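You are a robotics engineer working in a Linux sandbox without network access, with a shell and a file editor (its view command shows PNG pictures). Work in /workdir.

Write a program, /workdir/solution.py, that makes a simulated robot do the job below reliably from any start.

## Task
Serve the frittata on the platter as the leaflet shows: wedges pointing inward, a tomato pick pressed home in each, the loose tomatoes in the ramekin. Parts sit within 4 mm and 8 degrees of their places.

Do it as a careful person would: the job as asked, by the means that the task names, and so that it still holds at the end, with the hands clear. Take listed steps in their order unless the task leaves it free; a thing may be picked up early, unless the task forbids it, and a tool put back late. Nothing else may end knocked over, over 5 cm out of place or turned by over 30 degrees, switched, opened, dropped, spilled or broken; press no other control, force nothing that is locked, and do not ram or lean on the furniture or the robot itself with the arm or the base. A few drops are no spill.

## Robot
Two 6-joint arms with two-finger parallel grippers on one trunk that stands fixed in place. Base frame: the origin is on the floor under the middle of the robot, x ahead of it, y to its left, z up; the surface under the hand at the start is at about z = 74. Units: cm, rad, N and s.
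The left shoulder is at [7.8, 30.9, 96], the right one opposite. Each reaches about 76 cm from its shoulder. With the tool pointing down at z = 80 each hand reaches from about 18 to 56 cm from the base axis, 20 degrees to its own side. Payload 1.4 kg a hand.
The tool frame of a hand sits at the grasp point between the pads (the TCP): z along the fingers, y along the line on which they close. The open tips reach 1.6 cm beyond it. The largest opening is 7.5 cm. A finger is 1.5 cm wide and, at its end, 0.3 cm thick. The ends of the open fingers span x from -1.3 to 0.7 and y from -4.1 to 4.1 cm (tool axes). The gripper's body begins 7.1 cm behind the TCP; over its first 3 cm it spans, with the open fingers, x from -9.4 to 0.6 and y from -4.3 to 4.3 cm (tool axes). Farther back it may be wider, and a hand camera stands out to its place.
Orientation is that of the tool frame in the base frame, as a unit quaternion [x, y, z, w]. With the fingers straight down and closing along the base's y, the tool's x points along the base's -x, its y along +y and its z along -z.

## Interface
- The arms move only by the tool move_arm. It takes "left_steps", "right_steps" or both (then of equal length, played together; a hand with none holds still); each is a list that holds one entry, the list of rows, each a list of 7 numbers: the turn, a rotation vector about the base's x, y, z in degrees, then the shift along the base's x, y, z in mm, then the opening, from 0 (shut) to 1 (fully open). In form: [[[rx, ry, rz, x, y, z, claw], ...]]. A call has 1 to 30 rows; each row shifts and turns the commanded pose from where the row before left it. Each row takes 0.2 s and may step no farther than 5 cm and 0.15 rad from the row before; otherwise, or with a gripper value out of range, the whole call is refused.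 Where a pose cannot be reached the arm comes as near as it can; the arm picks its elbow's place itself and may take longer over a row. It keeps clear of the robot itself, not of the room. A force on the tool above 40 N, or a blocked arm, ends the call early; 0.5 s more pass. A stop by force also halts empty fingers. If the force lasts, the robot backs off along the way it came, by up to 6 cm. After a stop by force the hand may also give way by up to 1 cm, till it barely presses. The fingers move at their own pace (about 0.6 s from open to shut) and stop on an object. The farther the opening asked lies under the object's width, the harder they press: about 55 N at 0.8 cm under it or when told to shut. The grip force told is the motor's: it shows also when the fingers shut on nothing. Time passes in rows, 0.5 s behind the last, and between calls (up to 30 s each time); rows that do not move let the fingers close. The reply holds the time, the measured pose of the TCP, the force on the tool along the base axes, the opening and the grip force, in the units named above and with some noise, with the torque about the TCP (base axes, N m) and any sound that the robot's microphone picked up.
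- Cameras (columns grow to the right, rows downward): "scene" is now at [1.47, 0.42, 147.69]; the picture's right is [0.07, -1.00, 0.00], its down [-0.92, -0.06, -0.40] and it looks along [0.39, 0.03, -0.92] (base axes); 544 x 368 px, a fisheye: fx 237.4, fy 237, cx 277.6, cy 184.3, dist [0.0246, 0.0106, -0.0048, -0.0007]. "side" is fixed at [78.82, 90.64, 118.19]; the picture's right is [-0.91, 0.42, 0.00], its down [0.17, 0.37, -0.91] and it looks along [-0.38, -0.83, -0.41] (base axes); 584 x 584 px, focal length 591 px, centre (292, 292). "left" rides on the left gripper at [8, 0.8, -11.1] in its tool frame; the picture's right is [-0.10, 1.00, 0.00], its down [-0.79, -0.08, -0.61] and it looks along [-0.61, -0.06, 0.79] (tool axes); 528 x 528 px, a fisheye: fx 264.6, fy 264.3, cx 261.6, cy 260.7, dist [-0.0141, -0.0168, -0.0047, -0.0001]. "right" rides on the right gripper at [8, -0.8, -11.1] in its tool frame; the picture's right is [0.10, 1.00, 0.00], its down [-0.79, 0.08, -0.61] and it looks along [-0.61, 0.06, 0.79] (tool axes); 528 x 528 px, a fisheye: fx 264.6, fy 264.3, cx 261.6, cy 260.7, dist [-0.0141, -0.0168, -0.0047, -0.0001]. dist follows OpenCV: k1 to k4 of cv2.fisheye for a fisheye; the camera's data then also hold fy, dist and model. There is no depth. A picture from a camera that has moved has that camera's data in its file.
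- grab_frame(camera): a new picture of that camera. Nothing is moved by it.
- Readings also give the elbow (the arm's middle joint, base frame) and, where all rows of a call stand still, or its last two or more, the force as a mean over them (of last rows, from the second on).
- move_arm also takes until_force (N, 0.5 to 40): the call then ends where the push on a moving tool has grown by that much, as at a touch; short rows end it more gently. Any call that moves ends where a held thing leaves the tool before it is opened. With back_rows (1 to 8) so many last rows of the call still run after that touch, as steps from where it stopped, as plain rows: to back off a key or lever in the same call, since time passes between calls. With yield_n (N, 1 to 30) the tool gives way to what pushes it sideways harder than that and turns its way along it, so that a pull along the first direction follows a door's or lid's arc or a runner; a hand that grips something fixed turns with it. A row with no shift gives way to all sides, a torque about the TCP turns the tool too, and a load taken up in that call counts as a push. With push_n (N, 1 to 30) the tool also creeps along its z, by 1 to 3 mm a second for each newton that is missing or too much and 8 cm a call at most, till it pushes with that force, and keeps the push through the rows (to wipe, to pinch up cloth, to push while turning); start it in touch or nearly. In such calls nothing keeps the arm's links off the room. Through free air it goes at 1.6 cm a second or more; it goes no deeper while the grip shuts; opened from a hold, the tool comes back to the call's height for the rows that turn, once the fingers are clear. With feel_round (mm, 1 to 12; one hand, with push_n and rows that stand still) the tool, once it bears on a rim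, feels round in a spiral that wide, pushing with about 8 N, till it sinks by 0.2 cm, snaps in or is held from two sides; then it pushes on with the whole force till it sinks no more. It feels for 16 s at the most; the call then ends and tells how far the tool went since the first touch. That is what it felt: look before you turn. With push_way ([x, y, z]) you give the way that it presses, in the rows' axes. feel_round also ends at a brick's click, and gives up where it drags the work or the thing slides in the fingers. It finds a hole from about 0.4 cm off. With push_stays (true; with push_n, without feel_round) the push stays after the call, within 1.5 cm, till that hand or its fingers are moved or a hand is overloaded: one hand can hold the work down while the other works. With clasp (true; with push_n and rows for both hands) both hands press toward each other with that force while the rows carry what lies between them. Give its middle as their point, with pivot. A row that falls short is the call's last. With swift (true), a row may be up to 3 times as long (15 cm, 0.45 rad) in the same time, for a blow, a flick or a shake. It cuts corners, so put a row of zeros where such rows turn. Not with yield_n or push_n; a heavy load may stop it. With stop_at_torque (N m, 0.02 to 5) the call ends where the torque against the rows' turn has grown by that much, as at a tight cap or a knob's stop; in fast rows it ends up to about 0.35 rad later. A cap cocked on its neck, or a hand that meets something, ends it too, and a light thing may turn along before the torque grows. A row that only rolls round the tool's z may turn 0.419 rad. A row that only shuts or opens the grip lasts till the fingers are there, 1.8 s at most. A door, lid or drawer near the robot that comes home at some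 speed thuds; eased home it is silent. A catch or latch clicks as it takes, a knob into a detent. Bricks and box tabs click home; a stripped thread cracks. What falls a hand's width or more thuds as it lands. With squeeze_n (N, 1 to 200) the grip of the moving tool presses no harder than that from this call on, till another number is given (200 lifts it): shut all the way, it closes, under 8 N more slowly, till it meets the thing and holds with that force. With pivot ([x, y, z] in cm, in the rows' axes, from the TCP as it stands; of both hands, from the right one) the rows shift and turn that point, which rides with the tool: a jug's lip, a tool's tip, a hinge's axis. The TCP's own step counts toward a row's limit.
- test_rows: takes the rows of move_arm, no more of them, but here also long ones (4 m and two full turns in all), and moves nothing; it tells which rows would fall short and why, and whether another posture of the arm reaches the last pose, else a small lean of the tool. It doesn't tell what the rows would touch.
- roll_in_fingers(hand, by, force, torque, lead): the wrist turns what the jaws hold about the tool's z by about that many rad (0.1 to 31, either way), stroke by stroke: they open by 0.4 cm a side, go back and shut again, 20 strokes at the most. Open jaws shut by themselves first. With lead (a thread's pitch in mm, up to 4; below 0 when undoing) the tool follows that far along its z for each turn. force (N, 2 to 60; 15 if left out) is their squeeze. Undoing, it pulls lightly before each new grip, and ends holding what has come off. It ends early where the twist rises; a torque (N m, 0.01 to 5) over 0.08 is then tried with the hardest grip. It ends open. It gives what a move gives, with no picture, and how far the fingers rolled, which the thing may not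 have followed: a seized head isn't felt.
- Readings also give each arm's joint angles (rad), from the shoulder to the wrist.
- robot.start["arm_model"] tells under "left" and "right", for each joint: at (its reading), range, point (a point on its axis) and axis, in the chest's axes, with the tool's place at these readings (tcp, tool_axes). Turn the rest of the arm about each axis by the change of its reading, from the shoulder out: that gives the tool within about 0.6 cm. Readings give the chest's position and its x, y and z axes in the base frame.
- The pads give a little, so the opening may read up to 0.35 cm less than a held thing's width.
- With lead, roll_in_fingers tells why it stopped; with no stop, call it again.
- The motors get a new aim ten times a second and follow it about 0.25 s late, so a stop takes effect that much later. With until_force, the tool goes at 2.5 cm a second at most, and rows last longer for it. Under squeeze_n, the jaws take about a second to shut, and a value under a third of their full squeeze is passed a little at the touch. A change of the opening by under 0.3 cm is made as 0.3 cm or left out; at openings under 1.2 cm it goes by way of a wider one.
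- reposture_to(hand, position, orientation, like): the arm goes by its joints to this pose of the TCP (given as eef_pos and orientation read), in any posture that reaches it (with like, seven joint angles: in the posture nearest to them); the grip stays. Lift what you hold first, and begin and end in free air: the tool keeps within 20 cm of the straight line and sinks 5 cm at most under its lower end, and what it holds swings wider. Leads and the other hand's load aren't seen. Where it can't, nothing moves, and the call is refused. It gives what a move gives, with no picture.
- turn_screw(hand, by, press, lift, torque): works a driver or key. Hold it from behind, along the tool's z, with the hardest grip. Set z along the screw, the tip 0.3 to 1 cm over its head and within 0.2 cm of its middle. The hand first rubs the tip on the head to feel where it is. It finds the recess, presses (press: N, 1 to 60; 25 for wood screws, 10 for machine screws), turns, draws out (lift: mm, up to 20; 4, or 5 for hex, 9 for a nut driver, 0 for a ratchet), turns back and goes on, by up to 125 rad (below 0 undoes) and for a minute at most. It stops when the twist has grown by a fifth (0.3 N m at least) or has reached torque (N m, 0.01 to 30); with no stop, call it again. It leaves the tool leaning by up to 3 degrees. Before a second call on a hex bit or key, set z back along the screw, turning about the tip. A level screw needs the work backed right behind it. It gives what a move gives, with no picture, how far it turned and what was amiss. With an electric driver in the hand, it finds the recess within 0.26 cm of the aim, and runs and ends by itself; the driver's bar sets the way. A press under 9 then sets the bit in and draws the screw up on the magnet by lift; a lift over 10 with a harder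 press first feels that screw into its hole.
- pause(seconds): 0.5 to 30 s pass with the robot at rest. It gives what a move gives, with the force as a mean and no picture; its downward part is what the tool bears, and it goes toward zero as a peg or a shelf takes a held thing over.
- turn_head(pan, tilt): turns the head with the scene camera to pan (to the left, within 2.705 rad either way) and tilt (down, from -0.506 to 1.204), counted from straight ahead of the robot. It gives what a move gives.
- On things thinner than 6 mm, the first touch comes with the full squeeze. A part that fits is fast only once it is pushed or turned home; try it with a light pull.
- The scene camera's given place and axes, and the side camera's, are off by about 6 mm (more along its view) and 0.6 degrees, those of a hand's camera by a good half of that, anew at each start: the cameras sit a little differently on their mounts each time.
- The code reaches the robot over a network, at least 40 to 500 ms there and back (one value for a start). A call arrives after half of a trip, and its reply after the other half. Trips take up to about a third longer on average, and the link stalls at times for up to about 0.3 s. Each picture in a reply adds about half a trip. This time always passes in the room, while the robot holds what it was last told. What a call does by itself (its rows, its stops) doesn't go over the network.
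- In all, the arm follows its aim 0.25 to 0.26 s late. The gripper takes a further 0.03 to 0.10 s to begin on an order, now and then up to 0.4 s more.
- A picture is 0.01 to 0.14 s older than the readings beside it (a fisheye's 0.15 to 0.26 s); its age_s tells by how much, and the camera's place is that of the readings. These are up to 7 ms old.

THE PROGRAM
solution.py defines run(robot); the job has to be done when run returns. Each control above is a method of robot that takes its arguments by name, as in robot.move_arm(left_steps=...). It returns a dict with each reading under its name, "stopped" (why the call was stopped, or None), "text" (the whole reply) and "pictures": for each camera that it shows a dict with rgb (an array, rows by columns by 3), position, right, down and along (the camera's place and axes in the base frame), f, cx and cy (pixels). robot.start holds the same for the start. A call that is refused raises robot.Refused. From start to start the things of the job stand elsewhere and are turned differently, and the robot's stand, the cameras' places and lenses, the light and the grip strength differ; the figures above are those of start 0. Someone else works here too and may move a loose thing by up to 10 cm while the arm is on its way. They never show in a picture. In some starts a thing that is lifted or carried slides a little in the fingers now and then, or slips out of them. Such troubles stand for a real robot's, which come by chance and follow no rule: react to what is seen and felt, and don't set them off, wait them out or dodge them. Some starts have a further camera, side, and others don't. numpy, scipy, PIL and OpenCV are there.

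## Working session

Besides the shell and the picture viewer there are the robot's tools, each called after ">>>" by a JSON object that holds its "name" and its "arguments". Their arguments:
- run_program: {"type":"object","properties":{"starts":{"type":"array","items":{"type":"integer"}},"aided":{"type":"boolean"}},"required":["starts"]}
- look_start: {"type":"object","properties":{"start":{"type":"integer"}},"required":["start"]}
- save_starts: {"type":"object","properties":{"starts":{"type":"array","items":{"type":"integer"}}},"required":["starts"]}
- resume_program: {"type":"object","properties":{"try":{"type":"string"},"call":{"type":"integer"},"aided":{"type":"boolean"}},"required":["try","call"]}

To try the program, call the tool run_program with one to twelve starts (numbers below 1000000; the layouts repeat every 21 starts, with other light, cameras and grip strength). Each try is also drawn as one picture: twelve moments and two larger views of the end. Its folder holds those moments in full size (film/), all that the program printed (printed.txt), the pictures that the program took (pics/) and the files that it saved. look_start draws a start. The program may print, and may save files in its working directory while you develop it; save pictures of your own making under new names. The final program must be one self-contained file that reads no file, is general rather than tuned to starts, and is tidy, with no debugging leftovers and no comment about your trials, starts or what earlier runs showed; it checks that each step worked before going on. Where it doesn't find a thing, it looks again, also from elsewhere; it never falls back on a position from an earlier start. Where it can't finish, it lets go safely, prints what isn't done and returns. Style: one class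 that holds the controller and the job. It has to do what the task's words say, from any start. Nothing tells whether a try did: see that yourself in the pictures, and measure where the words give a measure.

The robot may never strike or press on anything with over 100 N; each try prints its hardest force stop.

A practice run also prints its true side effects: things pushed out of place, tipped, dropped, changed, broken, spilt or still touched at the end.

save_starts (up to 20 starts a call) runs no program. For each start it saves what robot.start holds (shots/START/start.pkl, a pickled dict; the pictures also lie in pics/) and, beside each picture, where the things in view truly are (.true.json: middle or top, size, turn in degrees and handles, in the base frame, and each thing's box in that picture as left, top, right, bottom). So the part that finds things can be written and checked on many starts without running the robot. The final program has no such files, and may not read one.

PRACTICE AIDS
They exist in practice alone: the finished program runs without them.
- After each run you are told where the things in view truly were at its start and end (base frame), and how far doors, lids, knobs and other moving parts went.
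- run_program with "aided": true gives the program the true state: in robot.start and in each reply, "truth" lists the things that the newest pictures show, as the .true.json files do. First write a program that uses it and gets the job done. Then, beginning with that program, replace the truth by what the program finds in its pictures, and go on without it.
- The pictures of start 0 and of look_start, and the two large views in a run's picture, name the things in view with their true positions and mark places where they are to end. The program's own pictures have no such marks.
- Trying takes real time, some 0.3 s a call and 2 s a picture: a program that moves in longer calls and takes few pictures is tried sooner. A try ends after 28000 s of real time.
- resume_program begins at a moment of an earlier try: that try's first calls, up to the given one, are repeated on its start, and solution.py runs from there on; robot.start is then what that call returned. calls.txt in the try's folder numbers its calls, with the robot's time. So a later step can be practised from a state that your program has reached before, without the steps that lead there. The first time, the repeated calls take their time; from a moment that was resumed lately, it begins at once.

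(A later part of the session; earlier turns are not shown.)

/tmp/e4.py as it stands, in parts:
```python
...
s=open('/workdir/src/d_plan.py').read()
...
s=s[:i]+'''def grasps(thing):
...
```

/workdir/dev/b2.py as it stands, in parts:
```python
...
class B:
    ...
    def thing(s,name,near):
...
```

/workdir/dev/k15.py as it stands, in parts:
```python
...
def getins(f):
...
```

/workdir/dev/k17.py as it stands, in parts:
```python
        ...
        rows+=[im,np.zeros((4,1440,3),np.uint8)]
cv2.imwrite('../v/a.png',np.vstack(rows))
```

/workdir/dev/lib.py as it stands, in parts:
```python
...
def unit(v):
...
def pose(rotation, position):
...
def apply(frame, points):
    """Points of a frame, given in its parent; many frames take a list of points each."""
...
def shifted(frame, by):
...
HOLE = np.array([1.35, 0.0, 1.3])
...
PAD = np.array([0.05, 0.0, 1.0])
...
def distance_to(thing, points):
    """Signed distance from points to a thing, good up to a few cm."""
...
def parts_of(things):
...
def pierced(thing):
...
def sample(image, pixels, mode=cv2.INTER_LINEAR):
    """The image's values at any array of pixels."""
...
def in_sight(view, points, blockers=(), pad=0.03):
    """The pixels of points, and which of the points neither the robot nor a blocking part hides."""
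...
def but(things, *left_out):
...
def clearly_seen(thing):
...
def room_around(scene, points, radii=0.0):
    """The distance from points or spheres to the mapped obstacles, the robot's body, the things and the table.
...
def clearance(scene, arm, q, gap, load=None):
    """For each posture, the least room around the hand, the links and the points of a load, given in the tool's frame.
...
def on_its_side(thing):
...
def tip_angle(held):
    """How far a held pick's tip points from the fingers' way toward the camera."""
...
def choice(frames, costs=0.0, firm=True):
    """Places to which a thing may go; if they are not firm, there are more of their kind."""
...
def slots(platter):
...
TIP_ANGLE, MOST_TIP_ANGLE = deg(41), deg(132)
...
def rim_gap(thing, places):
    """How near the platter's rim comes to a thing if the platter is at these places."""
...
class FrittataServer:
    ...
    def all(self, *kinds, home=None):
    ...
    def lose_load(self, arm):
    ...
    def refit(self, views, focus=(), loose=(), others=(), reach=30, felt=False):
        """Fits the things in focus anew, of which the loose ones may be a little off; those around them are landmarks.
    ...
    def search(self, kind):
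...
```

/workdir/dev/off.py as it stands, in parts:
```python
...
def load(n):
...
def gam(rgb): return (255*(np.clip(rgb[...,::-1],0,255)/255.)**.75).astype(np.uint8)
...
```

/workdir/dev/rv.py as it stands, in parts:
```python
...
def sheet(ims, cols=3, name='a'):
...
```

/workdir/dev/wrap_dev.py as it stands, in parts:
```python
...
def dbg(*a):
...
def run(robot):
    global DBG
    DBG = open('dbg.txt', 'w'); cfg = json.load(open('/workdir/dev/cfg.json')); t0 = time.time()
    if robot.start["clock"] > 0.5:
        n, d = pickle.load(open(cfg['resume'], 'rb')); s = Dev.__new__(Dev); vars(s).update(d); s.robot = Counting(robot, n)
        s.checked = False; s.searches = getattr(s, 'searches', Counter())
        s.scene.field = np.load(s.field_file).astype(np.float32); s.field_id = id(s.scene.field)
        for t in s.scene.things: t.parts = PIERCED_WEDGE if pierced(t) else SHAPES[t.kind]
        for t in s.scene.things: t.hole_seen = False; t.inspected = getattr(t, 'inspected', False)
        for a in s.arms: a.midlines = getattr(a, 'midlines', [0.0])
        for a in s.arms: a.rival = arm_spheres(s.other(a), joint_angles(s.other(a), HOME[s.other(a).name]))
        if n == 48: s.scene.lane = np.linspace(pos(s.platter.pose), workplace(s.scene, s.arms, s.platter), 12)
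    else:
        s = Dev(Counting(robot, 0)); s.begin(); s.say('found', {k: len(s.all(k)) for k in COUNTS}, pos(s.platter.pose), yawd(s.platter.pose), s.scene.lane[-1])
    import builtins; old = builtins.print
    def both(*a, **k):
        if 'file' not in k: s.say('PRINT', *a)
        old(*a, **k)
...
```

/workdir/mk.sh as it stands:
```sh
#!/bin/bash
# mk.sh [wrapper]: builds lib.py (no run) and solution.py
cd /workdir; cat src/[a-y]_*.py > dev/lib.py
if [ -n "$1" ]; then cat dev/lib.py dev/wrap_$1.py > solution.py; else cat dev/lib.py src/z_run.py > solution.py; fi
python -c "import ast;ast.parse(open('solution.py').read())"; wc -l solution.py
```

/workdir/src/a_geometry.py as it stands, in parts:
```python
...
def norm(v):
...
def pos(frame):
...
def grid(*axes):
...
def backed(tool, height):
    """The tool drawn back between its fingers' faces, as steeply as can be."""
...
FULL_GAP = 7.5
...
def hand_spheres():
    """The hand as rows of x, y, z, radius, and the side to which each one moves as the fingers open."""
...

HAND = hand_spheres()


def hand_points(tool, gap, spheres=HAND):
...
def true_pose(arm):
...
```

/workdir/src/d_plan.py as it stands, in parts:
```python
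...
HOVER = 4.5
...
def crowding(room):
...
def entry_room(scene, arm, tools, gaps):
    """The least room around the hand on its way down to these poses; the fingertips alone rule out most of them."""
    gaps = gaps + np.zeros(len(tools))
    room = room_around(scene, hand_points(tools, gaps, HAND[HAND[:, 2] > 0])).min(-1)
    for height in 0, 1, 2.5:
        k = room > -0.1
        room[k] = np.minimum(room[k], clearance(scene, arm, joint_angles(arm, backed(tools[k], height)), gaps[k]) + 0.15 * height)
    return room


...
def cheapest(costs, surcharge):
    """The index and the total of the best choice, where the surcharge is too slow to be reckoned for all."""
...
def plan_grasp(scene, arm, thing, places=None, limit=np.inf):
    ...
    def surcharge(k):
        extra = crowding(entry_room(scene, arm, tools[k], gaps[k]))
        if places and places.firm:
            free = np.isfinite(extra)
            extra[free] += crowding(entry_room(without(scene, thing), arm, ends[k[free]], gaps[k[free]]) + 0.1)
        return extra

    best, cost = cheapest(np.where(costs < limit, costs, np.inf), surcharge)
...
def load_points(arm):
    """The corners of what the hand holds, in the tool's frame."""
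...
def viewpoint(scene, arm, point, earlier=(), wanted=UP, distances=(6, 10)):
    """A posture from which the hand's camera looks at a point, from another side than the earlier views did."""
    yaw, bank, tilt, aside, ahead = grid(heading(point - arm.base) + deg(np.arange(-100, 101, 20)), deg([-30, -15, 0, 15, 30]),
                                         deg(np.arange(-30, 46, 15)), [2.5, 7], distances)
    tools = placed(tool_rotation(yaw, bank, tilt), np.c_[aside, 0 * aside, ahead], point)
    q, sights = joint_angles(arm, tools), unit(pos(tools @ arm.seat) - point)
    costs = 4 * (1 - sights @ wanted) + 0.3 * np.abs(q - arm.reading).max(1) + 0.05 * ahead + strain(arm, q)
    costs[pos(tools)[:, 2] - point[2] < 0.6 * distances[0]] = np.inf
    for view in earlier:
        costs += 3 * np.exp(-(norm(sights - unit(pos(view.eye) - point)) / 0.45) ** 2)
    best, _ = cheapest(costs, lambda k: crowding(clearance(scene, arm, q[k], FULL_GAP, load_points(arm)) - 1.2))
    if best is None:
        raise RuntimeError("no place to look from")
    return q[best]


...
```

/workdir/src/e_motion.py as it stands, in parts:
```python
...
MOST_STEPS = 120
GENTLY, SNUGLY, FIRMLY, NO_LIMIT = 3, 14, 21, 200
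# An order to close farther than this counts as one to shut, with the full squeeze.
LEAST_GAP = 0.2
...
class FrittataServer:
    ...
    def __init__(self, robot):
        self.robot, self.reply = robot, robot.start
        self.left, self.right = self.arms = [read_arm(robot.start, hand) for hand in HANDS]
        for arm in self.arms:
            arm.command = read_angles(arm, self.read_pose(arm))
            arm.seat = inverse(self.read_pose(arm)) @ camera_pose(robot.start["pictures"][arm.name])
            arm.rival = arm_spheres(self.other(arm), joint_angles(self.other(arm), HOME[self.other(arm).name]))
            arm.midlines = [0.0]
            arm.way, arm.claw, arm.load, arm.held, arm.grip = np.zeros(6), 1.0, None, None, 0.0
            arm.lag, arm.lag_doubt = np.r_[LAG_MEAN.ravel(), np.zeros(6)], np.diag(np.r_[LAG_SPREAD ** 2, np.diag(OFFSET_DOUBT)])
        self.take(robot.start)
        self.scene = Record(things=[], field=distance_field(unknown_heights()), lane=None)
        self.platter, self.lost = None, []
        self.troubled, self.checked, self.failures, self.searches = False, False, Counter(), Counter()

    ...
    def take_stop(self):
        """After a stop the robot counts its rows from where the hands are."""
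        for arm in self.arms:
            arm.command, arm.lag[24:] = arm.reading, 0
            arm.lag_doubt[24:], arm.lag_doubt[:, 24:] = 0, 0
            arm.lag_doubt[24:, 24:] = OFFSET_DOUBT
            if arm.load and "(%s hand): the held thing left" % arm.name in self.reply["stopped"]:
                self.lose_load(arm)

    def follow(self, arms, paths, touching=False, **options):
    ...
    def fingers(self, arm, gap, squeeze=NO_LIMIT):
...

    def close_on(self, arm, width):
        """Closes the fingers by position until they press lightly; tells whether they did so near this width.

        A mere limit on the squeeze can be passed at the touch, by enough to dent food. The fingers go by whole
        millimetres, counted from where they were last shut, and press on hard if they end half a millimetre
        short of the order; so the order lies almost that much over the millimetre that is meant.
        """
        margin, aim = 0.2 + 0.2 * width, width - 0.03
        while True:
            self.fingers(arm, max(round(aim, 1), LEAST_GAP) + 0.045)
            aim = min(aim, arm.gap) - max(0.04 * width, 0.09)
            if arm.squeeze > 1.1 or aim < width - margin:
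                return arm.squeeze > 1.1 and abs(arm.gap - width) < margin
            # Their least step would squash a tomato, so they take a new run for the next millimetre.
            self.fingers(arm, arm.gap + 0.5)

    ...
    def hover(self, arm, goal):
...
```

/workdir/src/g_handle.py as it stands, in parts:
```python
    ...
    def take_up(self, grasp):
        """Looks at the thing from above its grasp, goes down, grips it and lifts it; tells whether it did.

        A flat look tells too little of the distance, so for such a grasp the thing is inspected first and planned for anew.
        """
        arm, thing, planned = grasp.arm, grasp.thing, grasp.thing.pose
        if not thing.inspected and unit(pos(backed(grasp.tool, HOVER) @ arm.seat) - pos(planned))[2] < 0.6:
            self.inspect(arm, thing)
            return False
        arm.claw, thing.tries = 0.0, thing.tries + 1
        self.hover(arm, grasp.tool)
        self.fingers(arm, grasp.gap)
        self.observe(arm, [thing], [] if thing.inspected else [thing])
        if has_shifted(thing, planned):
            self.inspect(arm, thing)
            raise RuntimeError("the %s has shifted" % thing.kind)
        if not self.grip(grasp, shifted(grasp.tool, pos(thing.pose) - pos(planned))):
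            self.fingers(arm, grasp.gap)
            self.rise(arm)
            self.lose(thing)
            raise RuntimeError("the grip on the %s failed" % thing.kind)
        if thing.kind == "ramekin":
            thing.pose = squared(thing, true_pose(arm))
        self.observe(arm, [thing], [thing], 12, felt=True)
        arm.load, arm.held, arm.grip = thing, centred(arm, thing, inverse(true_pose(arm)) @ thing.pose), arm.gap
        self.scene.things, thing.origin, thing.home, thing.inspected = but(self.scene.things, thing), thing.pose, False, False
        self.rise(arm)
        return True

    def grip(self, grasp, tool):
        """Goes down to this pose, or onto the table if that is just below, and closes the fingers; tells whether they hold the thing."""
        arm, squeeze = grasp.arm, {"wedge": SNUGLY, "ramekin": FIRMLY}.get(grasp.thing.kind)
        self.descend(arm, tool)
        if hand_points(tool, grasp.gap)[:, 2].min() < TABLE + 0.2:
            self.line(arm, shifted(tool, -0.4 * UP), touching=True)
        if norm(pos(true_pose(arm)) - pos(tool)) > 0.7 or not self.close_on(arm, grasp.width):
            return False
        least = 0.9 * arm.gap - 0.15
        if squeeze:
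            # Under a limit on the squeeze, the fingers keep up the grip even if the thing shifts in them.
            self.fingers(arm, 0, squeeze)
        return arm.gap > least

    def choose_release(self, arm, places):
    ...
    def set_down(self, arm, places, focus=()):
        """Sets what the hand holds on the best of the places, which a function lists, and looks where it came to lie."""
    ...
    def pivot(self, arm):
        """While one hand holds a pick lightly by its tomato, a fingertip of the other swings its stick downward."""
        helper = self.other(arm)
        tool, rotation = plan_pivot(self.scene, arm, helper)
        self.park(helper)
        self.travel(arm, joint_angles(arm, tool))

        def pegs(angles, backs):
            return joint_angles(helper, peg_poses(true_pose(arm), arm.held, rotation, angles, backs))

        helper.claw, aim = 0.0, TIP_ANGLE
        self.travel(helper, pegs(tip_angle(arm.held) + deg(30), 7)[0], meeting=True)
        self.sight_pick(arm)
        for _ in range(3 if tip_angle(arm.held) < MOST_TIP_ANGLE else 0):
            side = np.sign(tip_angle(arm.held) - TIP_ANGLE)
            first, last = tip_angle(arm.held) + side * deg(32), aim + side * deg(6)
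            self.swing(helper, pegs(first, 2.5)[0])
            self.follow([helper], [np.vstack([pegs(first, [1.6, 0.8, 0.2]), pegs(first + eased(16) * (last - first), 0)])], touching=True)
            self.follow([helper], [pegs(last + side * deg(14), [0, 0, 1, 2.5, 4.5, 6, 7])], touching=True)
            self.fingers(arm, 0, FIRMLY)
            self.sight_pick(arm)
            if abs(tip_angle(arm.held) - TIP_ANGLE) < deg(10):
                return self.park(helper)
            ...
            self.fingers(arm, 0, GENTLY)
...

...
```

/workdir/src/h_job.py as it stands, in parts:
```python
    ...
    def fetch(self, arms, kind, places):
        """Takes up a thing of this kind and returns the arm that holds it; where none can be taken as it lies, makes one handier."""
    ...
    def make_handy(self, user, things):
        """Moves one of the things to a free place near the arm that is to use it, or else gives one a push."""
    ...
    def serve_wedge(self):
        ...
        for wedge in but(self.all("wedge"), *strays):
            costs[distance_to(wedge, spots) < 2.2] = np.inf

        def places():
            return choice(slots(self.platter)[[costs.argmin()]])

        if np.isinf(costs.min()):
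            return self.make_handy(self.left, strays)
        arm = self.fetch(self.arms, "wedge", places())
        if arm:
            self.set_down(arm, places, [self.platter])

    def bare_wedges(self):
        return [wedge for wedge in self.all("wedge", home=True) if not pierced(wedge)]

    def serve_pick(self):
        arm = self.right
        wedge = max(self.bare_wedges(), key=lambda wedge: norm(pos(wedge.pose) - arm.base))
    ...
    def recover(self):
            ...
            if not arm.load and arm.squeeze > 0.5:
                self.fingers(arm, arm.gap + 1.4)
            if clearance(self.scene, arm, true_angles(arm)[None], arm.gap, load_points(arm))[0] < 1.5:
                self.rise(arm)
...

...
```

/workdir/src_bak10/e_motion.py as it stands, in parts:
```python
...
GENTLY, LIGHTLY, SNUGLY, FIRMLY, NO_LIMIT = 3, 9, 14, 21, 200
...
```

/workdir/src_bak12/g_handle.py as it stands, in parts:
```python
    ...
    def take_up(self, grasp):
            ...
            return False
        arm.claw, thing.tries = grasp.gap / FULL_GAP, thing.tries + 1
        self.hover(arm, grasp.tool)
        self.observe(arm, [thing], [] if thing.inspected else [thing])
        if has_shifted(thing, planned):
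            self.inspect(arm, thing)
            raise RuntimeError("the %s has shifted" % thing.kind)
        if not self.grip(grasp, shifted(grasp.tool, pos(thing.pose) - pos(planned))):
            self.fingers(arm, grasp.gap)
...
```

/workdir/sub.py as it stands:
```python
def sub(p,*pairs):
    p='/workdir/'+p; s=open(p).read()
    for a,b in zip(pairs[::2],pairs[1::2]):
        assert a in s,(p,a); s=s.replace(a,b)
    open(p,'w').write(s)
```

```bash
cd /workdir; cat > /tmp/e1.py <<'EOF'
from sub import sub
sub('src/g_handle.py',
'''        arm.claw, thing.tries = 0.0, thing.tries + 1
        self.hover(arm, grasp.tool)
        self.fingers(arm, grasp.gap)
''','''        arm.claw, thing.tries = grasp.gap / FULL_GAP, thing.tries + 1
        self.hover(arm, grasp.tool)
        if thing.kind != "wedge":
            # Shutting the fingers sets the mark from which close_on counts.
            self.fingers(arm, 0)
            self.fingers(arm, grasp.gap)
''',
'''        arm, squeeze = grasp.arm, {"wedge": SNUGLY, "ramekin": FIRMLY}.get(grasp.thing.kind)
''','''        arm, kind = grasp.arm, grasp.thing.kind
''',
'''        if norm(pos(true_pose(arm)) - pos(tool)) > 0.7 or not self.close_on(arm, grasp.width):
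            return False
        least = 0.9 * arm.gap - 0.15
        if squeeze:
            # Under a limit on the squeeze, the fingers keep up the grip even if the thing shifts in them.
            self.fingers(arm, 0, squeeze)
        return arm.gap > least
''','''        if norm(pos(true_pose(arm)) - pos(tool)) > 0.7:
            return False
        margin = 0.2 + 0.2 * grasp.width
        if kind == "wedge":
            self.fingers(arm, 0, LIGHTLY)
        else:
            self.close_on(arm, grasp.width, margin)
        if arm.squeeze < 1.1 or abs(arm.gap - grasp.width) > margin:
            return False
        least = 0.9 * arm.gap - 0.15
        if kind in CARRYING_SQUEEZE:
            # Under a limit on the squeeze, the fingers keep up the grip even if the thing shifts in them.
            self.fingers(arm, 0, CARRYING_SQUEEZE[kind])
        return arm.gap > least
''')
sub('src/e_motion.py',
'''GENTLY, SNUGLY, FIRMLY, NO_LIMIT = 3, 14, 21, 200
''','''GENTLY, LIGHTLY, FIRMLY, NO_LIMIT = 3, 4, 21, 200
CARRYING_SQUEEZE = {"wedge": 14, "ramekin": FIRMLY}
''',
'''    def close_on(self, arm, width):
        """Closes the fingers by position until they press lightly; tells whether they did so near this width.

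        A mere limit on the squeeze can be passed at the touch, by enough to dent food. The fingers go by whole
''','''    def close_on(self, arm, width, margin):
        """Closes the fingers by position until they press lightly, or are nearer than this width by the margin.

        A mere limit on the squeeze can be passed at the touch, by enough to dent a tomato. The fingers go by whole
''',
'''        margin, aim = 0.2 + 0.2 * width, width - 0.03
''','''        aim = width - 0.03
''',
'''                return arm.squeeze > 1.1 and abs(arm.gap - width) < margin
''','''                return
''',
'''            if arm.load and "(%s hand): the held thing left" % arm.name in self.reply["stopped"]:
                self.lose_load(arm)
''','''            slipped = "(%s hand): the held thing left" % arm.name in self.reply["stopped"]
            if arm.load and slipped and (arm.squeeze < 0.5 or abs(arm.gap - arm.grip) > 0.35):
                self.lose_load(arm)
''')
sub('src/h_job.py',
'''                self.fingers(arm, arm.gap + 1.4)
''','''                self.fingers(arm, max(arm.gap + 1.4, 3.6))
''')
sub('src/d_plan.py',
'''        extra = crowding(entry_room(scene, arm, tools[k], gaps[k]))
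        if places and places.firm:
''','''        extra = crowding(entry_room(scene, arm, tools[k], gaps[k]))
        if thing.kind != "wedge":
            # The fingers are shut once above the grasp.
            extra += crowding(room_around(scene, hand_points(backed(tools[k], HOVER), 0.0, FINGER_ENDS)).min(-1) + 0.4)
        if places and places.firm:
''',
'''    room = room_around(scene, hand_points(tools, gaps, HAND[HAND[:, 2] > 0])).min(-1)
''','''    room = room_around(scene, hand_points(tools, gaps, FINGER_ENDS)).min(-1)
''',
'''    best, _ = cheapest(costs, lambda k: crowding(clearance(scene, arm, q[k], FULL_GAP, load_points(arm)) - 1.2))
''','''    between = np.stack(grid([0.0, -2], [-2, 0, 2], [1.5, -1]), -1)
    best, _ = cheapest(costs, lambda k: crowding(clearance(scene, arm, q[k], FULL_GAP, between) - 1.2))
''')
sub('src/a_geometry.py','''HAND = hand_spheres()
''','''HAND = hand_spheres()
FINGER_ENDS = HAND[HAND[:, 2] > 0]
''')
EOF
PYTHONPATH=. python /tmp/e1.py; grep -n "SNUGLY\|viewpoint(" src/* dev/wrap_dev.py; grep -h -B1 -A6 "held thing left" runs/069*/dbg.txt runs/067*/dbg.txt | cut -c1-220 | head -80
```

```text
src/d_plan.py:406:def viewpoint(scene, arm, point, earlier=(), wanted=UP, distances=(6, 10)):
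src/f_look.py:56:            self.travel(arm, viewpoint(self.scene, arm, point, views, distances=(8, 12) if count < 3 else (14, 18)))
src/f_look.py:138:            self.travel(arm, viewpoint(self.scene, arm, pos(thing.pose), views))
src/h_job.py:48:            self.travel(arm, viewpoint(self.scene, arm, apply(face, HOLE), (), unit(face[:3, 2] + 0.6 * UP), (4, 7)))
[53 158s]   settle l 1 [-0.11  0.02 -0.1 ]
   TEXT 54 stopped in row 1 (left hand): the held thing left the tool; the commanded pose is now the measured one
[54 159s]   fingers 5.04 (5.05, 1.8)
[56 160s]   fingers 0.00 14 (4.8, 12.8)
[57 160s]   obs l slack [-0.55  0.47  0.95  0.67  1.23 -0.86] | wedge [33.7   9.47 75.3 ] -0.8 d[-0.01 -0.01  0.23  0.05  0.01 -0.  ] m0.99/86 true [33.8, 9.2, 75.3] -1.0/0
[58 163s] LAY_ASIDE
[58 163s] SET_DOWN
[58 163s]   release [31.   52.   75.27] 134.1 gap 6.6 cost 1.0
--
[96 256s]   fingers 0.00 30 (0.43, 29.2)
   TEXT 104 stopped in row 10 (right hand): the held thing left the tool; the commanded pose is now the measured one
[106 279s]   fingers 2.00 (2.01, 0.0)
[108 282s]   obs r slack [ 0.01  1.4   1.06  0.5  -0.68  0.02] | platter [44.07 -4.29 74.  ] -1.3 d[-0.03  0.01 -1.42 -0.95 -0.6   0.  ] m1.00/80 true [44.3, -4.6, 74.8] -91.0/0
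[108 282s] PRINT trying again: the hand is not on the rim
[108 282s] STEP 3 {'ramekin': 0, 'tomato': 0, 'wedge': 0, 'pick': 0} 0 real 395
[108 282s] RECOVER
[109 285s] SLIDE_PLATTER
--
[407 981s]   fingers 5.58 (5.58, 0.1)
   TEXT 408 stopped in row 1 (right hand): the held thing left the tool; the commanded pose is now the measured one
[408 982s]   fingers 4.84 (4.84, 0.0)
[409 983s]   fingers 5.34 (5.33, 0.1)
[410 984s]   fingers 4.64 (4.71, 4.1)
[412 986s]   fingers 0.00 14 (4.59, 10.2)
[413 986s]   obs r slack [ 0.16  0.89  0.32 -0.34 -2.32  1.73] | wedge [49.8   1.13 76.09] 31.0 d[0. 0. 0. 0. 0. 0.] m0.53/62 true [49.9, 0.9, 76.1] 32.0/0
[414 988s] SET_DOWN
--
[317 758s]   settle l 2 [ 0.  -0.  -0.2]
   TEXT 318 stopped in row 1 (left hand): the held thing left the tool; the commanded pose is now the measured one
[318 760s]   fingers 5.04 (5.06, 2.7)
[320 762s]   fingers 0.00 14 (4.91, 8.2)
[321 762s]   obs l slack [-3.01 -0.69  1.27  2.06  0.9   0.53] | wedge [51.32  9.39 76.08] 29.6 d[-0.01  0.01 -0.52  0.07 -0.04 -0.01] m0.97/80 true [51.6, 9.8, 76.1] 30.0/0
[322 765s] SET_DOWN
[322 765s]   release [51.53  9.36 76.1 ] 29.8 gap 6.7 cost 0.1
[324 767s]   obs l slack [-2.99 -0.46  1.56  2.37  1.01  1.28] | platter [43.65  4.85 74.  ] -0.2 d[0. 0. 0. 0. 0. 0.] m1.00/38 true [44.0, 5.3, 74.8] -90.0/0 | HELD [ 4.   -0.1   0.54] at [51.78  9.9  77.45] d[ 0.05 -0.
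--
[388 912s]   settle l 1 [-0.04  0.01 -0.22]
   TEXT 389 stopped in row 1 (left hand): the held thing left the tool; the commanded pose is now the measured one
[389 913s]   fingers 5.04 (5.06, 2.0)
[391 915s]   fingers 0.00 14 (4.84, 12.2)
[392 915s]   obs l slack [-3.76  5.75  1.07 -0.07  7.06  4.87] | wedge [50.93 -0.1  76.08] -33.1 d[-0.38 -0.99 -2.5   0.05  0.08  0.  ] m0.81/69 true [51.3, 0.4, 76.1] -34.0/0
[393 918s] SET_DOWN
[393 918s]   release [51.32 -0.14 76.1 ] -30.3 gap 6.6 cost 0.1
[395 920s]   obs l slack [-3.42  9.34  0.61 -2.54  5.34  5.84] | platter [43.18  4.6  74.  ] -0.3 d[ 0.01 -0.02 -0.   -0.3   0.16 -0.  ] m0.90/29 true [44.0, 5.3, 74.8] -90.0/0 | HELD [ 4.09  0.08 -0.46] at [51.43 -0.09 
--
[412 968s]   settle l 3 [-0.08  0.   -0.1 ]
   TEXT 413 stopped in row 1 (left hand): the held thing left the tool; the commanded pose is now the measured one
[413 969s]   fingers 5.04 (5.06, 2.4)
[415 971s]   fingers 0.00 14 (4.85, 12.8)
[416 971s]   obs l slack [ 2.    3.88  5.02  3.19 -0.03  1.6 ] | wedge [35.26 -0.12 76.09] -151.1 d[-0.01 -0.02 -0.18 -0.01 -0.08 -0.01] m1.00/87 true [35.9, 0.6, 76.1] -151.0/0
[417 974s] SET_DOWN
[417 974s]   release [35.39  0.24 76.1 ] -150.5 gap 6.6 cost 0.1
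[419 976s]   obs l slack [1.58 3.5  5.46 3.27 0.39 1.68] | platter [43.29  4.71 74.  ] -0.5 d[0. 0. 0. 0. 0. 0.] m0.89/55 true [44.0, 5.3, 74.8] -90.0/0 | HELD [ 3.62 -0.08  1.86] at [35.04 -0.12 77.6 ] d[ 0.29  0.23 -0.
--
[493 1147s]   settle l 2 [-0.07  0.05  0.06]
   TEXT 494 stopped in row 1 (left hand): the held thing left the tool; the commanded pose is now the measured one
[494 1148s]   fingers 3.25 (3.25, 0.5)
[495 1149s]   fingers 3.75 (3.76, 0.2)
[496 1150s]   fingers 3.04 (2.87, 42.5)
[498 1152s]   fingers 0.00 14 (2.89, 17.8)
[499 1152s]   obs l slack [-0.4  -1.47 -1.32 -1.09 -1.92  0.  ] | wedge [66.23 49.8  75.91] -34.9 d[-0.15  1.19  1.3   0.01 -0.    0.16] m0.60/57 true [67.3, 49.4, 75.8] -26.0/13
[500 1155s] LAY_ASIDE
--
[612 1438s]   settle l 2 [-0.04 -0.02 -0.02]
   TEXT 613 stopped in row 1 (left hand): the held thing left the tool; the commanded pose is now the measured one
[613 1439s]   fingers 5.04 (5.06, 2.9)
[615 1441s]   fingers 0.00 14 (4.85, 12.8)
[616 1441s]   obs l slack [-2.85 -1.7   0.38  2.41  2.45  1.26] | wedge [51.39  9.23 76.08] 29.0 d[-0.02 -0.12 -0.25 -0.01 -0.05  0.01] m0.81/128 true [51.6, 9.7, 76.1] 29.0/0
[617 1444s] SET_DOWN
[617 1444s]   release [51.57  9.41 76.1 ] 29.9 gap 6.6 cost 0.3
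[619 1447s]   obs l slack [-2.39 -0.81  1.3   2.6   2.43  1.34] | platter [43.7   4.89 74.  ] -0.1 d[0. 0. 0. 0. 0. 0.] m1.00/30 true [44.0, 5.3, 74.8] -90.0/0 | HELD [ 3.92 -0.04  0.32] at [51.78  9.83 77.3 ] d[ 0.35 -0
--
[998 2332s]   settle r 1 [-0.05 -0.04 -0.16]
   TEXT 999 stopped in row 1 (right hand): the held thing left the tool; the commanded pose is now the measured one
[999 2334s]   fingers 5.04 (5.06, 3.1)
[1001 2335s]   fingers 0.00 14 (4.91, 9.0)
[1002 2335s]   obs r slack [-2.96  2.77  1.   -0.99 -0.82  1.16] | wedge [35.62  9.21 76.06] 150.3 d[-0.08  0.04  1.34 -0.02 -0.1  -0.03] m0.80/145 true [35.9, 9.6, 76.1] 150.0/0
[1003 2338s] SET_DOWN
[1003 2338s]   release [35.9   9.49 76.1 ] 150.0 gap 6.7 cost 0.1
[1005 2341s]   obs r slack [-3.96  2.79  0.58 -1.47 -0.48  1.62] | platter [43.77  4.94 74.  ] -0.0 d[0. 0. 0. 0. 0. 0.] m0.93/43 true [44.0, 5.3, 74.8] -90.0/0 | HELD [ 3.65 -0.13  1.93] at [35.4   9.47 77.38] d[-0.13 -
```

```bash
cd /workdir; cat dev/s59.py; grep -h "fingers 0.00 4" runs/070*/dbg.txt | sed 's/.*(\(.*\), \(.*\))/\2/' | sort -n | awk '{a[NR]=$1} END{print NR, a[1],a[2],a[3],a[int(NR/2)],a[NR]}'; grep -h "fingers 0.00 4" runs/070*/dbg.txt | head -5; cat dev/off.py
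```

```text
rng = np.random.default_rng()
def raw(gap, sq=200, n=1):
    c = s.robot.clock; s.take(s.robot.move_arm(**{arm.name + '_steps': [[[0, 0, 0, 0, 0, 0, gap / FULL_GAP]] * n]}, squeeze_n=sq)); arm.claw = gap / FULL_GAP
    return '%.2f/%.1f/%.1f%s' % (arm.gap, arm.squeeze, s.robot.clock - c, 'T' * bool(s.reply['stopped']))
P = {'s4': lambda w: [raw(0, 4), raw(0, 4)],
     's7': lambda w: [raw(0, 7), raw(0, 7)],
     's14': lambda w: [raw(0, 14), raw(0, 14)],
     'deep': lambda w: ['%.3f' % o + '>' + raw(o) for o in [w - rng.uniform(0.2, 0.5)]],
     'near': lambda w: ['%.3f' % o + '>' + raw(o) for o in [w - rng.uniform(-0.05, 0.2)]],
     'lim': lambda w: ['%.3f' % o + '>' + raw(o, 7) for o in [w - rng.uniform(-0.05, 0.5)]]}
names = list(P); k = int(rng.integers(6))
for t in s.all('wedge'):
    if on_its_side(t): continue
    gs = [g for g in (plan_grasp(s.scene, a, t) for a in s.arms) if g and g.cost < 12]
    if not gs: continue
    g = min(gs, key=lambda g: g.cost); arm = g.arm
    try:
        arm.claw = g.gap / FULL_GAP; s.hover(arm, g.tool); p = g.thing.pose; s.observe(arm, [g.thing], [g.thing]); tool = shifted(g.tool, pos(g.thing.pose) - pos(p)); s.descend(arm, tool)
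        w = g.width + 0.1
        for rep in range(3):
            name = names[k % 6]; k += 1
            dbg('NEW', name, '%.2f' % g.width, pos(t.pose))
            for i in range(14):
                out = P[name](w); out += [raw(0, 10, 3)]; w2 = arm.gap + arm.squeeze / 33
                dbg('RES', name, *out, 'w%.2f' % w2)
                if arm.squeeze < 1: break
                w = w2; raw(w + rng.uniform(0.8, 1.5))
            if arm.squeeze < 1 and arm.gap < 1: break
        raw(g.gap); s.rise(arm)
    except RuntimeError as e:
        dbg('ERR', e); continue
0     
import sys,glob,pickle,json,time,copy; sys.path.insert(0,'/workdir'); sys.path.insert(0,'/workdir/dev')
from lib import *
from tl import sheet
np.set_printoptions(precision=2,suppress=True,linewidth=200)
def load(n):
    f=sorted(glob.glob(f'/workdir/runs/01[2-5]_start{n}/log.pkl'))[-1]; D=pickle.load(open(f,'rb'))
    arms=[read_arm(D['start'],h) for h in HANDS]; views=[]; truth=[]
    for d in D['log']:
        for a,st in zip(arms,d['arms']): vars(a).update({k:st[k] for k in('seat','reading','way','gap')})
        i=HANDS.index(d['hand']); views.append(make_view(d['pic'],arms[i],arms[1-i])); truth+=d.get('truth') or []
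    for f in glob.glob(f'/workdir/shots/{n}/pics/*.true.json'): truth+=json.load(open(f))['things']
    T=[]
    for t in truth:
        if not any(norm(np.array(t['centre'])-u['centre'])<1 and t['name']==u['name'] for u in T): T.append(t)
    return D,arms,views,T
def gam(rgb): return (255*(np.clip(rgb[...,::-1],0,255)/255.)**.75).astype(np.uint8)
def ortho(views,z=0,res=.15,med=True,box=(16,90,-64,70)):
    P=np.stack(np.meshgrid(np.arange(box[1],box[0],-res),np.arange(box[3],box[2],-res),[TABLE+z],indexing='ij'),-1)[:,:,0]; S=0;W=1e-9
    for v in views:
        px,seen=in_sight(v,P); d=P-pos(v.eye); w=(seen*(-d[...,2]/norm(d)**3*1e3)**2)[...,None]; S=S+w*sample(v.rgb,px); W=W+w
    return gam(S/W)
def draw(v,things=(),sight=(),k=2,mask=True):
    im=cv2.resize(gam(v.rgb),None,fx=k,fy=k,interpolation=cv2.INTER_CUBIC)
    if mask:
        m=cv2.resize((v.depth<1e3).astype(np.uint8),im.shape[1::-1],interpolation=0); im[cv2.morphologyEx(m,cv2.MORPH_GRADIENT,np.ones((2,2)))>0]=(255,0,255)
    for part,T in parts_of(things):
        P,_=outline(part,apply(inverse(T),pos(v.eye))); cv2.polylines(im,[np.int32((project(v,apply(T,P)).clip(-2000,2000)*k-.5)*16)],True,(255,255,0),1,cv2.LINE_AA,4)
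    for *_,s in sight:
        if s.view is v:
            for g,st,e in zip(s.pixels,s.strength,misses(s)[0]): cv2.circle(im,tuple(np.int32((g*k-.5)*16)),20,(0,255,0) if st>.08 and abs(e)<1.2 else (0,0,255),-1,cv2.LINE_AA,4)
    return im

def topview(views,things,z=1.9,res=.12,box=(16,86,-60,56)):
    im=ortho(views,z,res,box=box)
    for t in things:
        for part in SHAPES[t.kind]:
            P=apply(t.pose,part.points); uv=np.c_[(box[3]-P[:,1]),(box[1]-P[:,0])]/res; cv2.polylines(im,[cv2.convexHull(np.int32(uv*16))],True,(255,255,0) if t.pose[2,2]>.98 or t.kind!='wedge' else (0,0,255),1,cv2.LINE_AA,4)
        cv2.putText(im,'%.2f'%t.match,(int((box[3]-t.pose[1,3])/res)+8,int((box[1]-t.pose[0,3])/res)-8),0,.4,(255,0,0),1,cv2.LINE_AA)
    return im
```

```bash
cd /workdir; grep -h "RES s4" runs/070*/dbg.txt | awk '{print $3,$4,$5,$6}' | head -30;  grep -h "RES s4" runs/070*/dbg.txt | awk '{split($4,a,"/"); print a[2]}' | sort -n | awk '{a[NR]=$1} END{print NR, a[1],a[2],a[3],a[int(NR/2)],a[NR]}'; grep -h "RES s4" runs/070*/dbg.txt | awk '{split($4,a,"/"); split($5,b,"/"); print a[1]-b[1]}' | sort -n | awk '{a[NR]=$1} END{print NR, a[1],a[2],a[3],a[int(NR/2)],a[NR-2],a[NR-1],a[NR]}'
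```

```text
4.93/6.6/1.7 4.93/6.5/1.0 4.93/6.6/1.4 w5.13
4.93/6.0/1.8 4.93/6.3/1.0 4.93/6.0/1.3 w5.11
5.00/4.2/1.9 5.00/4.3/1.0 4.93/6.4/1.4 w5.12
5.00/4.2/2.0 5.00/3.8/1.0 4.83/11.5/1.3 w5.18
4.90/7.2/2.0 4.90/7.7/0.9 4.90/6.8/1.4 w5.11
4.96/3.9/1.6 4.96/4.0/1.0 4.83/11.4/1.3 w5.18
5.00/3.7/1.9 5.00/2.9/1.0 4.90/9.0/1.4 w5.17
4.93/6.9/1.8 4.93/6.1/1.0 4.93/6.5/1.3 w5.13
5.00/4.2/1.7 5.00/3.6/1.0 4.86/10.3/1.9 w5.17
4.96/5.8/2.0 4.96/5.7/1.0 4.83/11.9/1.3 w5.19
4.90/7.6/1.5 4.90/7.8/1.0 4.90/7.8/1.4 w5.14
4.93/6.2/1.8 4.93/6.6/1.0 4.93/6.3/1.3 w5.12
4.93/5.7/1.8 4.93/6.1/0.9 4.93/6.1/1.4 w5.11
4.90/7.1/1.8 4.90/7.5/1.0 4.90/7.6/1.3 w5.13
5.00/3.4/2.0 5.00/3.5/0.9 4.90/6.9/1.4 w5.11
4.90/8.4/2.0 4.90/7.3/1.0 4.90/7.9/1.3 w5.14
4.93/6.5/1.8 4.93/6.2/0.9 4.93/6.4/1.4 w5.12
4.90/7.2/2.0 4.90/7.6/1.0 4.90/7.9/1.3 w5.14
4.93/6.1/1.8 4.93/5.9/0.9 4.93/5.8/1.4 w5.11
4.93/5.6/2.0 4.93/6.2/1.0 4.83/10.7/1.9 w5.15
5.00/3.3/1.8 5.00/3.7/0.9 4.90/6.8/1.4 w5.11
4.93/6.1/2.0 4.93/5.7/1.0 4.86/9.1/1.3 w5.14
4.90/6.8/1.8 4.90/6.0/0.9 4.90/5.9/1.4 w5.08
4.93/6.2/1.9 4.93/6.0/1.0 4.86/8.9/1.3 w5.13
4.93/6.3/2.0 4.93/6.4/0.9 4.93/5.4/1.4 w5.09
4.93/5.8/2.0 4.93/5.9/1.0 4.86/8.3/1.3 w5.11
4.96/4.7/1.8 4.96/4.1/0.9 4.90/7.6/1.4 w5.13
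4.96/4.7/1.9 4.96/4.7/1.0 4.86/8.1/1.3 w5.11
4.97/5.3/2.6 4.97/5.6/0.9 4.83/11.9/1.9 w5.19
4.95/6.0/2.0 4.95/5.7/0.9 4.85/11.6/1.4 w5.20
154 2.5 2.6 2.7 6.0 8.7
154 0 0 0 0.06 0.2 0.2 0.2
```

```bash
cd /workdir; cat > /tmp/p1.py <<'EOF'
import glob,re,numpy as np
out=[]
for f in sorted(glob.glob('runs/0[56]*/dbg.txt')):
    L=open(f).read().split('\n')
    for i,l in enumerate(L):
        if l.endswith('PIVOT'):
            first=None; res='?'; n=0
            for m in L[i+1:]:
                if 'SIGHT' in m:
                    n+=1
                    if first is None: first=np.array(re.search(r'SIGHT \[(.*?)\]',m)[1].split(),float)
                if m.endswith('PIERCE'): res='pierce'
                if 'PRINT' in m: res+=' '+m.split('again:')[-1][:50]
                if ' STEP ' in m: break
            if first is not None:
                d=first-[0.05,0,1.0]; out.append((np.hypot(d[0],d[2]),d.round(2),n,res,f[5:18]))
out.sort(key=lambda o:-o[0]); print(len(out))
for o in out[:45]: print('%.2f'%o[0],*o[1:])
print([o[3] for o in out[45:] if o[3]!='pierce'])
EOF
python /tmp/p1.py
```

```text
138
0.93 [ 0.64 -0.06  0.67] 2 ?  the pick is not seen in the hand 069_start20/d
0.77 [ 0.68 -0.14 -0.37] 2 pierce 051_start28/d
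0.73 [ 0.62  0.1  -0.38] 2 pierce 069_start31/d
0.58 [ 0.45 -0.14  0.37] 2 pierce 051_start29/d
0.48 [-0.18  0.09  0.45] 2 pierce 050_start11/d
0.47 [ 0.45 -0.07 -0.15] 2 pierce 069_start32/d
0.47 [ 0.43 -0.04  0.2 ] 2 pierce 050_start12/d
0.44 [ 0.37 -0.05 -0.24] 2 pierce 051_start39/d
0.44 [0.43 0.07 0.08] 2 pierce 050_start6/db
0.43 [ 0.35 -0.02  0.25] 2 pierce 050_start12/d
0.42 [0.3  0.03 0.29] 2 pierce 051_start30/d
0.39 [0.37 0.03 0.11] 2 pierce 050_start7/db
0.38 [-0.35  0.1   0.14] 2 pierce 050_start19/d
0.38 [0.11 0.09 0.36] 2 pierce 050_start11/d
0.37 [ 0.08 -0.07  0.36] 2 pierce 050_start12/d
0.37 [0.24 0.03 0.28] 2 pierce 051_start3/db
0.36 [ 0.36  0.07 -0.02] 2 pierce 050_start11/d
0.35 [-0.35  0.04  0.  ] 1 ?  stopped in row 8 (right hand): the held thing lef 069_start32/d
0.35 [ 0.19 -0.08 -0.29] 3 pierce 069_start20/d
0.34 [ 0.31  0.01 -0.13] 2 pierce 050_start3/db
0.33 [-0.21  0.12  0.26] 1 ?  stopped in row 13 (right hand): the held thing le 051_start4/db
0.33 [0.28 0.12 0.17] 2 pierce 050_start19/d
0.32 [-0.09  0.09 -0.31] 2 pierce 050_start7/db
0.32 [ 0.29  0.06 -0.13] 2 pierce 051_start4/db
0.29 [ 0.07  0.15 -0.28] 2 pierce 050_start4/db
0.28 [-0.19  0.03  0.21] 2 pierce 050_start7/db
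0.28 [0.15 0.04 0.24] 2 pierce 051_start30/d
0.28 [ 0.21 -0.07 -0.18] 2 pierce 051_start28/d
0.27 [-0.19  0.14  0.19] 2 pierce 050_start4/db
0.26 [-0.25  0.15  0.08] 2 pierce 050_start4/db
0.26 [-0.02 -0.07 -0.26] 2 pierce 069_start20/d
0.26 [ 0.21 -0.09 -0.15] 2 pierce 051_start28/d
0.26 [-0.16  0.16  0.2 ] 2 pierce 051_start4/db
0.24 [-0.03  0.03 -0.24] 2 pierce 050_start5/db
0.24 [ 0.13  0.03 -0.2 ] 2 pierce 050_start3/db
0.23 [ 0.07  0.06 -0.22] 2 pierce 050_start6/db
0.23 [ 0.22 -0.03 -0.06] 2 pierce 050_start12/d
0.23 [0.14 0.15 0.18] 2 pierce 050_start11/d
0.23 [0.18 0.09 0.14] 2 pierce 069_start100/
0.22 [ 0.01  0.06 -0.22] 2 pierce 050_start5/db
0.22 [0.21 0.11 0.06] 2 pierce 069_start100/
0.21 [ 0.17 -0.11 -0.13] 2 pierce 051_start28/d
0.21 [ 0.04  0.08 -0.21] 2 pierce 050_start5/db
0.21 [ 0.15  0.03 -0.15] 2 pierce 051_start3/db
0.21 [ 0.2   0.03 -0.06] 2 pierce 051_start3/db
['pierce  the wedge is not where it was', '?  stopped in row 3 (left hand): the force on the to', '?  the pick is not seen in the hand']
```

```bash
cd /workdir; cat > /tmp/e2.py <<'EOF'
from sub import sub
sub('src/g_handle.py',
'''        for _ in range(3 if tip_angle(arm.held) < MOST_TIP_ANGLE else 0):
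''','''        if tip_angle(arm.held) > MOST_TIP_ANGLE or norm(pos(arm.held) - PAD) > 0.85:
            raise RuntimeError("the pick cannot be turned as it is held")
        for _ in range(3):
''')
sub('src/h_job.py',
'''        def places():
            return choice(slots(self.platter)[[costs.argmin()]])

        if np.isinf(costs.min()):
            return self.make_handy(self.left, strays)
        arm = self.fetch(self.arms, "wedge", places())
        if arm:
            self.set_down(arm, places, [self.platter])
''','''        if np.isinf(costs.min()):
            return self.make_handy(self.left, strays)
        k = [costs.argmin()]
        arm = self.fetch(self.arms, "wedge", choice(slots(self.platter)[k]))
        if arm:
            wedge = arm.load
            self.set_down(arm, lambda: choice(shifted(slots(self.platter)[k], arm.amends[k])), [self.platter])
            # An arm tends to miss a slot by the same little way each time.
            lack = (pos(slots(self.platter)[k]) - pos(wedge.pose)) * [1, 1, 0]
            arm.amends[k] = np.clip(arm.amends[k] + 0.6 * lack, -0.3, 0.3) * (norm(lack) < 0.6)
''',
'''            costs[distance_to(wedge, spots) < 2.2] = np.inf

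''','''            costs[distance_to(wedge, spots) < 2.2] = np.inf
''')
sub('src/e_motion.py','''            arm.midlines = [0.0]
''','''            arm.midlines, arm.amends = [0.0], np.zeros((6, 3))
''')
sub('dev/wrap_dev.py',"a.midlines = getattr(a, 'midlines', [0.0])","a.midlines = getattr(a, 'midlines', [0.0]); a.amends = getattr(a, 'amends', np.zeros((6, 3)))")
EOF
PYTHONPATH=. python /tmp/e2.py; ./mk.sh dev; grep -n "HOLE \[" runs/0[56]*/dbg.txt | cut -c1-200; ls runs/069*/ins | wc -l;  ls -d runs/*/ins | wc -l
```

```text
2504 solution.py
runs/051_start35/dbg.txt:223:[382 1073s]   HOLE [np.float64(0.6026134673730572), np.float64(-0.13445085732966439)] True [-0.36  0.93  0.02] m0.88
runs/051_start37/dbg.txt:194:[311 848s]   HOLE [np.float64(0.1655666151865498), np.float64(-0.14289975371458594)] True [ 0.48 -0.88  0.01] m0.94
runs/051_start37/dbg.txt:198:[320 874s]   HOLE [np.float64(0.2675353641914695), np.float64(-0.14992608620706954)] True [ 0.48 -0.88  0.01] m0.95
runs/051_start37/dbg.txt:269:[421 1139s]   HOLE [np.float64(0.22926050176194207), np.float64(-0.1417072313637079)] True [ 0.48 -0.87  0.  ] m0.94
runs/069_start100/dbg.txt:217:[333 793s]   HOLE [np.float64(-0.12149299253823227), np.float64(-0.16274321098395156)] False [-0.48  0.88 -0.01] m0.95
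runs/069_start100/dbg.txt:221:[343 821s]   HOLE [np.float64(-0.1471933850849272), np.float64(-0.16869462837697655)] False [-0.48  0.87 -0.02] m0.96
runs/069_start100/dbg.txt:302:[459 1104s]   HOLE [np.float64(-0.12793451616177803), np.float64(-0.14025716626123164)] False [ 0.48 -0.88 -0.  ] m0.95
runs/069_start100/dbg.txt:321:[487 1168s]   HOLE [np.float64(0.0), np.float64(-0.15486497892782122)] True [0.72 0.7  0.01] m0.93
runs/069_start100/dbg.txt:713:[1102 2667s]   HOLE [np.float64(-0.007884810713404997), np.float64(0.0)] False [-0.26  0.93  0.26] m0.00
runs/069_start33/dbg.txt:470:[728 1908s]   HOLE [np.float64(0.0), np.float64(-0.0450238988531406)] False [ 0.77 -0.63 -0.04] m0.91
runs/069_start33/dbg.txt:485:[802 2144s]   HOLE [np.float64(0.0), np.float64(-0.07057788630855776)] False [ 0.79 -0.61 -0.03] m0.95
158
43
```

```bash
cd /workdir/dev; cat > k20.py <<'EOF'
from k15 import *
def one(f):
    try: s,thing,views,T=getins(f)
    except Exception as e: return
    if thing.kind!='wedge' or pierced(thing) or len(views)<2: return
    served=[s.platter,*s.all('ramekin','wedge',home=True)]
    try: s.refit(views,[thing,*served] if rim_gap(thing,pos(s.platter.pose))<0 else [thing],[thing])
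    except RuntimeError: return
    if on_its_side(thing) or not clearly_seen(thing): return
    x,y=np.meshgrid(np.arange(-4.5,4.5,0.05),np.arange(-2.6,2.6,0.05)); P=apply(thing.pose,np.stack([x,y,0*x+1.27],-1)); out=[]
    for v in views:
        px,seen=in_sight(v,P,parts_of(but(s.scene.things,thing))); away=pos(v.eye)-apply(thing.pose,HOLE)
        out.append(dict(rgb=sample(v.rgb,px).astype(np.uint8),col=sample(v.colour,px),seen=seen,cos=unit(away)@thing.pose[:3,2],dist=norm(away)))
    return dict(f=f,out=out,up=thing.pose[2,2])
if __name__=='__main__':
    from multiprocessing import Pool
    F=sorted(f for r in sys.argv[2:] for f in glob.glob('../runs/%s*/ins/*.pkl'%r))
    with Pool(2) as p: R=[r for r in p.map(one,F,4) if r]
    pickle.dump(R,open(sys.argv[1],'wb')); print(len(F),len(R))
EOF
time python k20.py /tmp/holes.pkl 069 067 065 063 051 2>&1 | tail -5; cat ../tl.py | head -30
```

```text
395 161
import sys,cv2,numpy as np
def crop(f,x0,y0,x1,y1,s,out):
    im=cv2.imread(f)[y0:y1,x0:x1]
    cv2.imwrite(out,cv2.resize(im,None,fx=s,fy=s,interpolation=cv2.INTER_CUBIC))
def sheet(fs,cols,out,w=None,labels=None):
    ims=[cv2.imread(f) if isinstance(f,str) else f for f in fs]
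    if w: ims=[cv2.resize(i,(w,int(i.shape[0]*w/i.shape[1])),interpolation=cv2.INTER_AREA if w<i.shape[1] else cv2.INTER_CUBIC) for i in ims]
    H=max(i.shape[0] for i in ims);W=max(i.shape[1] for i in ims)
    rows=(len(ims)+cols-1)//cols
    S=np.zeros((rows*H,cols*W,3),np.uint8)
    for k,i in enumerate(ims):
        r,c=divmod(k,cols);S[r*H:r*H+i.shape[0],c*W:c*W+i.shape[1]]=i
        if labels: cv2.putText(S,str(labels[k]),(c*W+4,r*H+16),0,0.55,(0,255,0),2)
    cv2.imwrite(out,S)
real	1m49.528s
user	3m32.992s
sys	0m2.881s
```

```bash
cd /workdir/dev; cat > k21.py <<'EOF'
from off import *
R=pickle.load(open('/tmp/holes.pkl','rb')); ims=[];lab=[]
for r in R[::3]:
    o=r['out'][len(ims)%2]; im=gam(o['rgb']); im[~o['seen']]//=3; cv2.circle(im,(int((1.35+4.5)/.05),52),14,(255,0,0),1); ims.append(im); lab.append(r['f'].split('/')[2].replace('_start','_')+' %.1f'%o['cos'])
sheet(ims,6,'../v/a.png',w=250,labels=lab)
EOF
python k21.py
```

```text
(no output)
```

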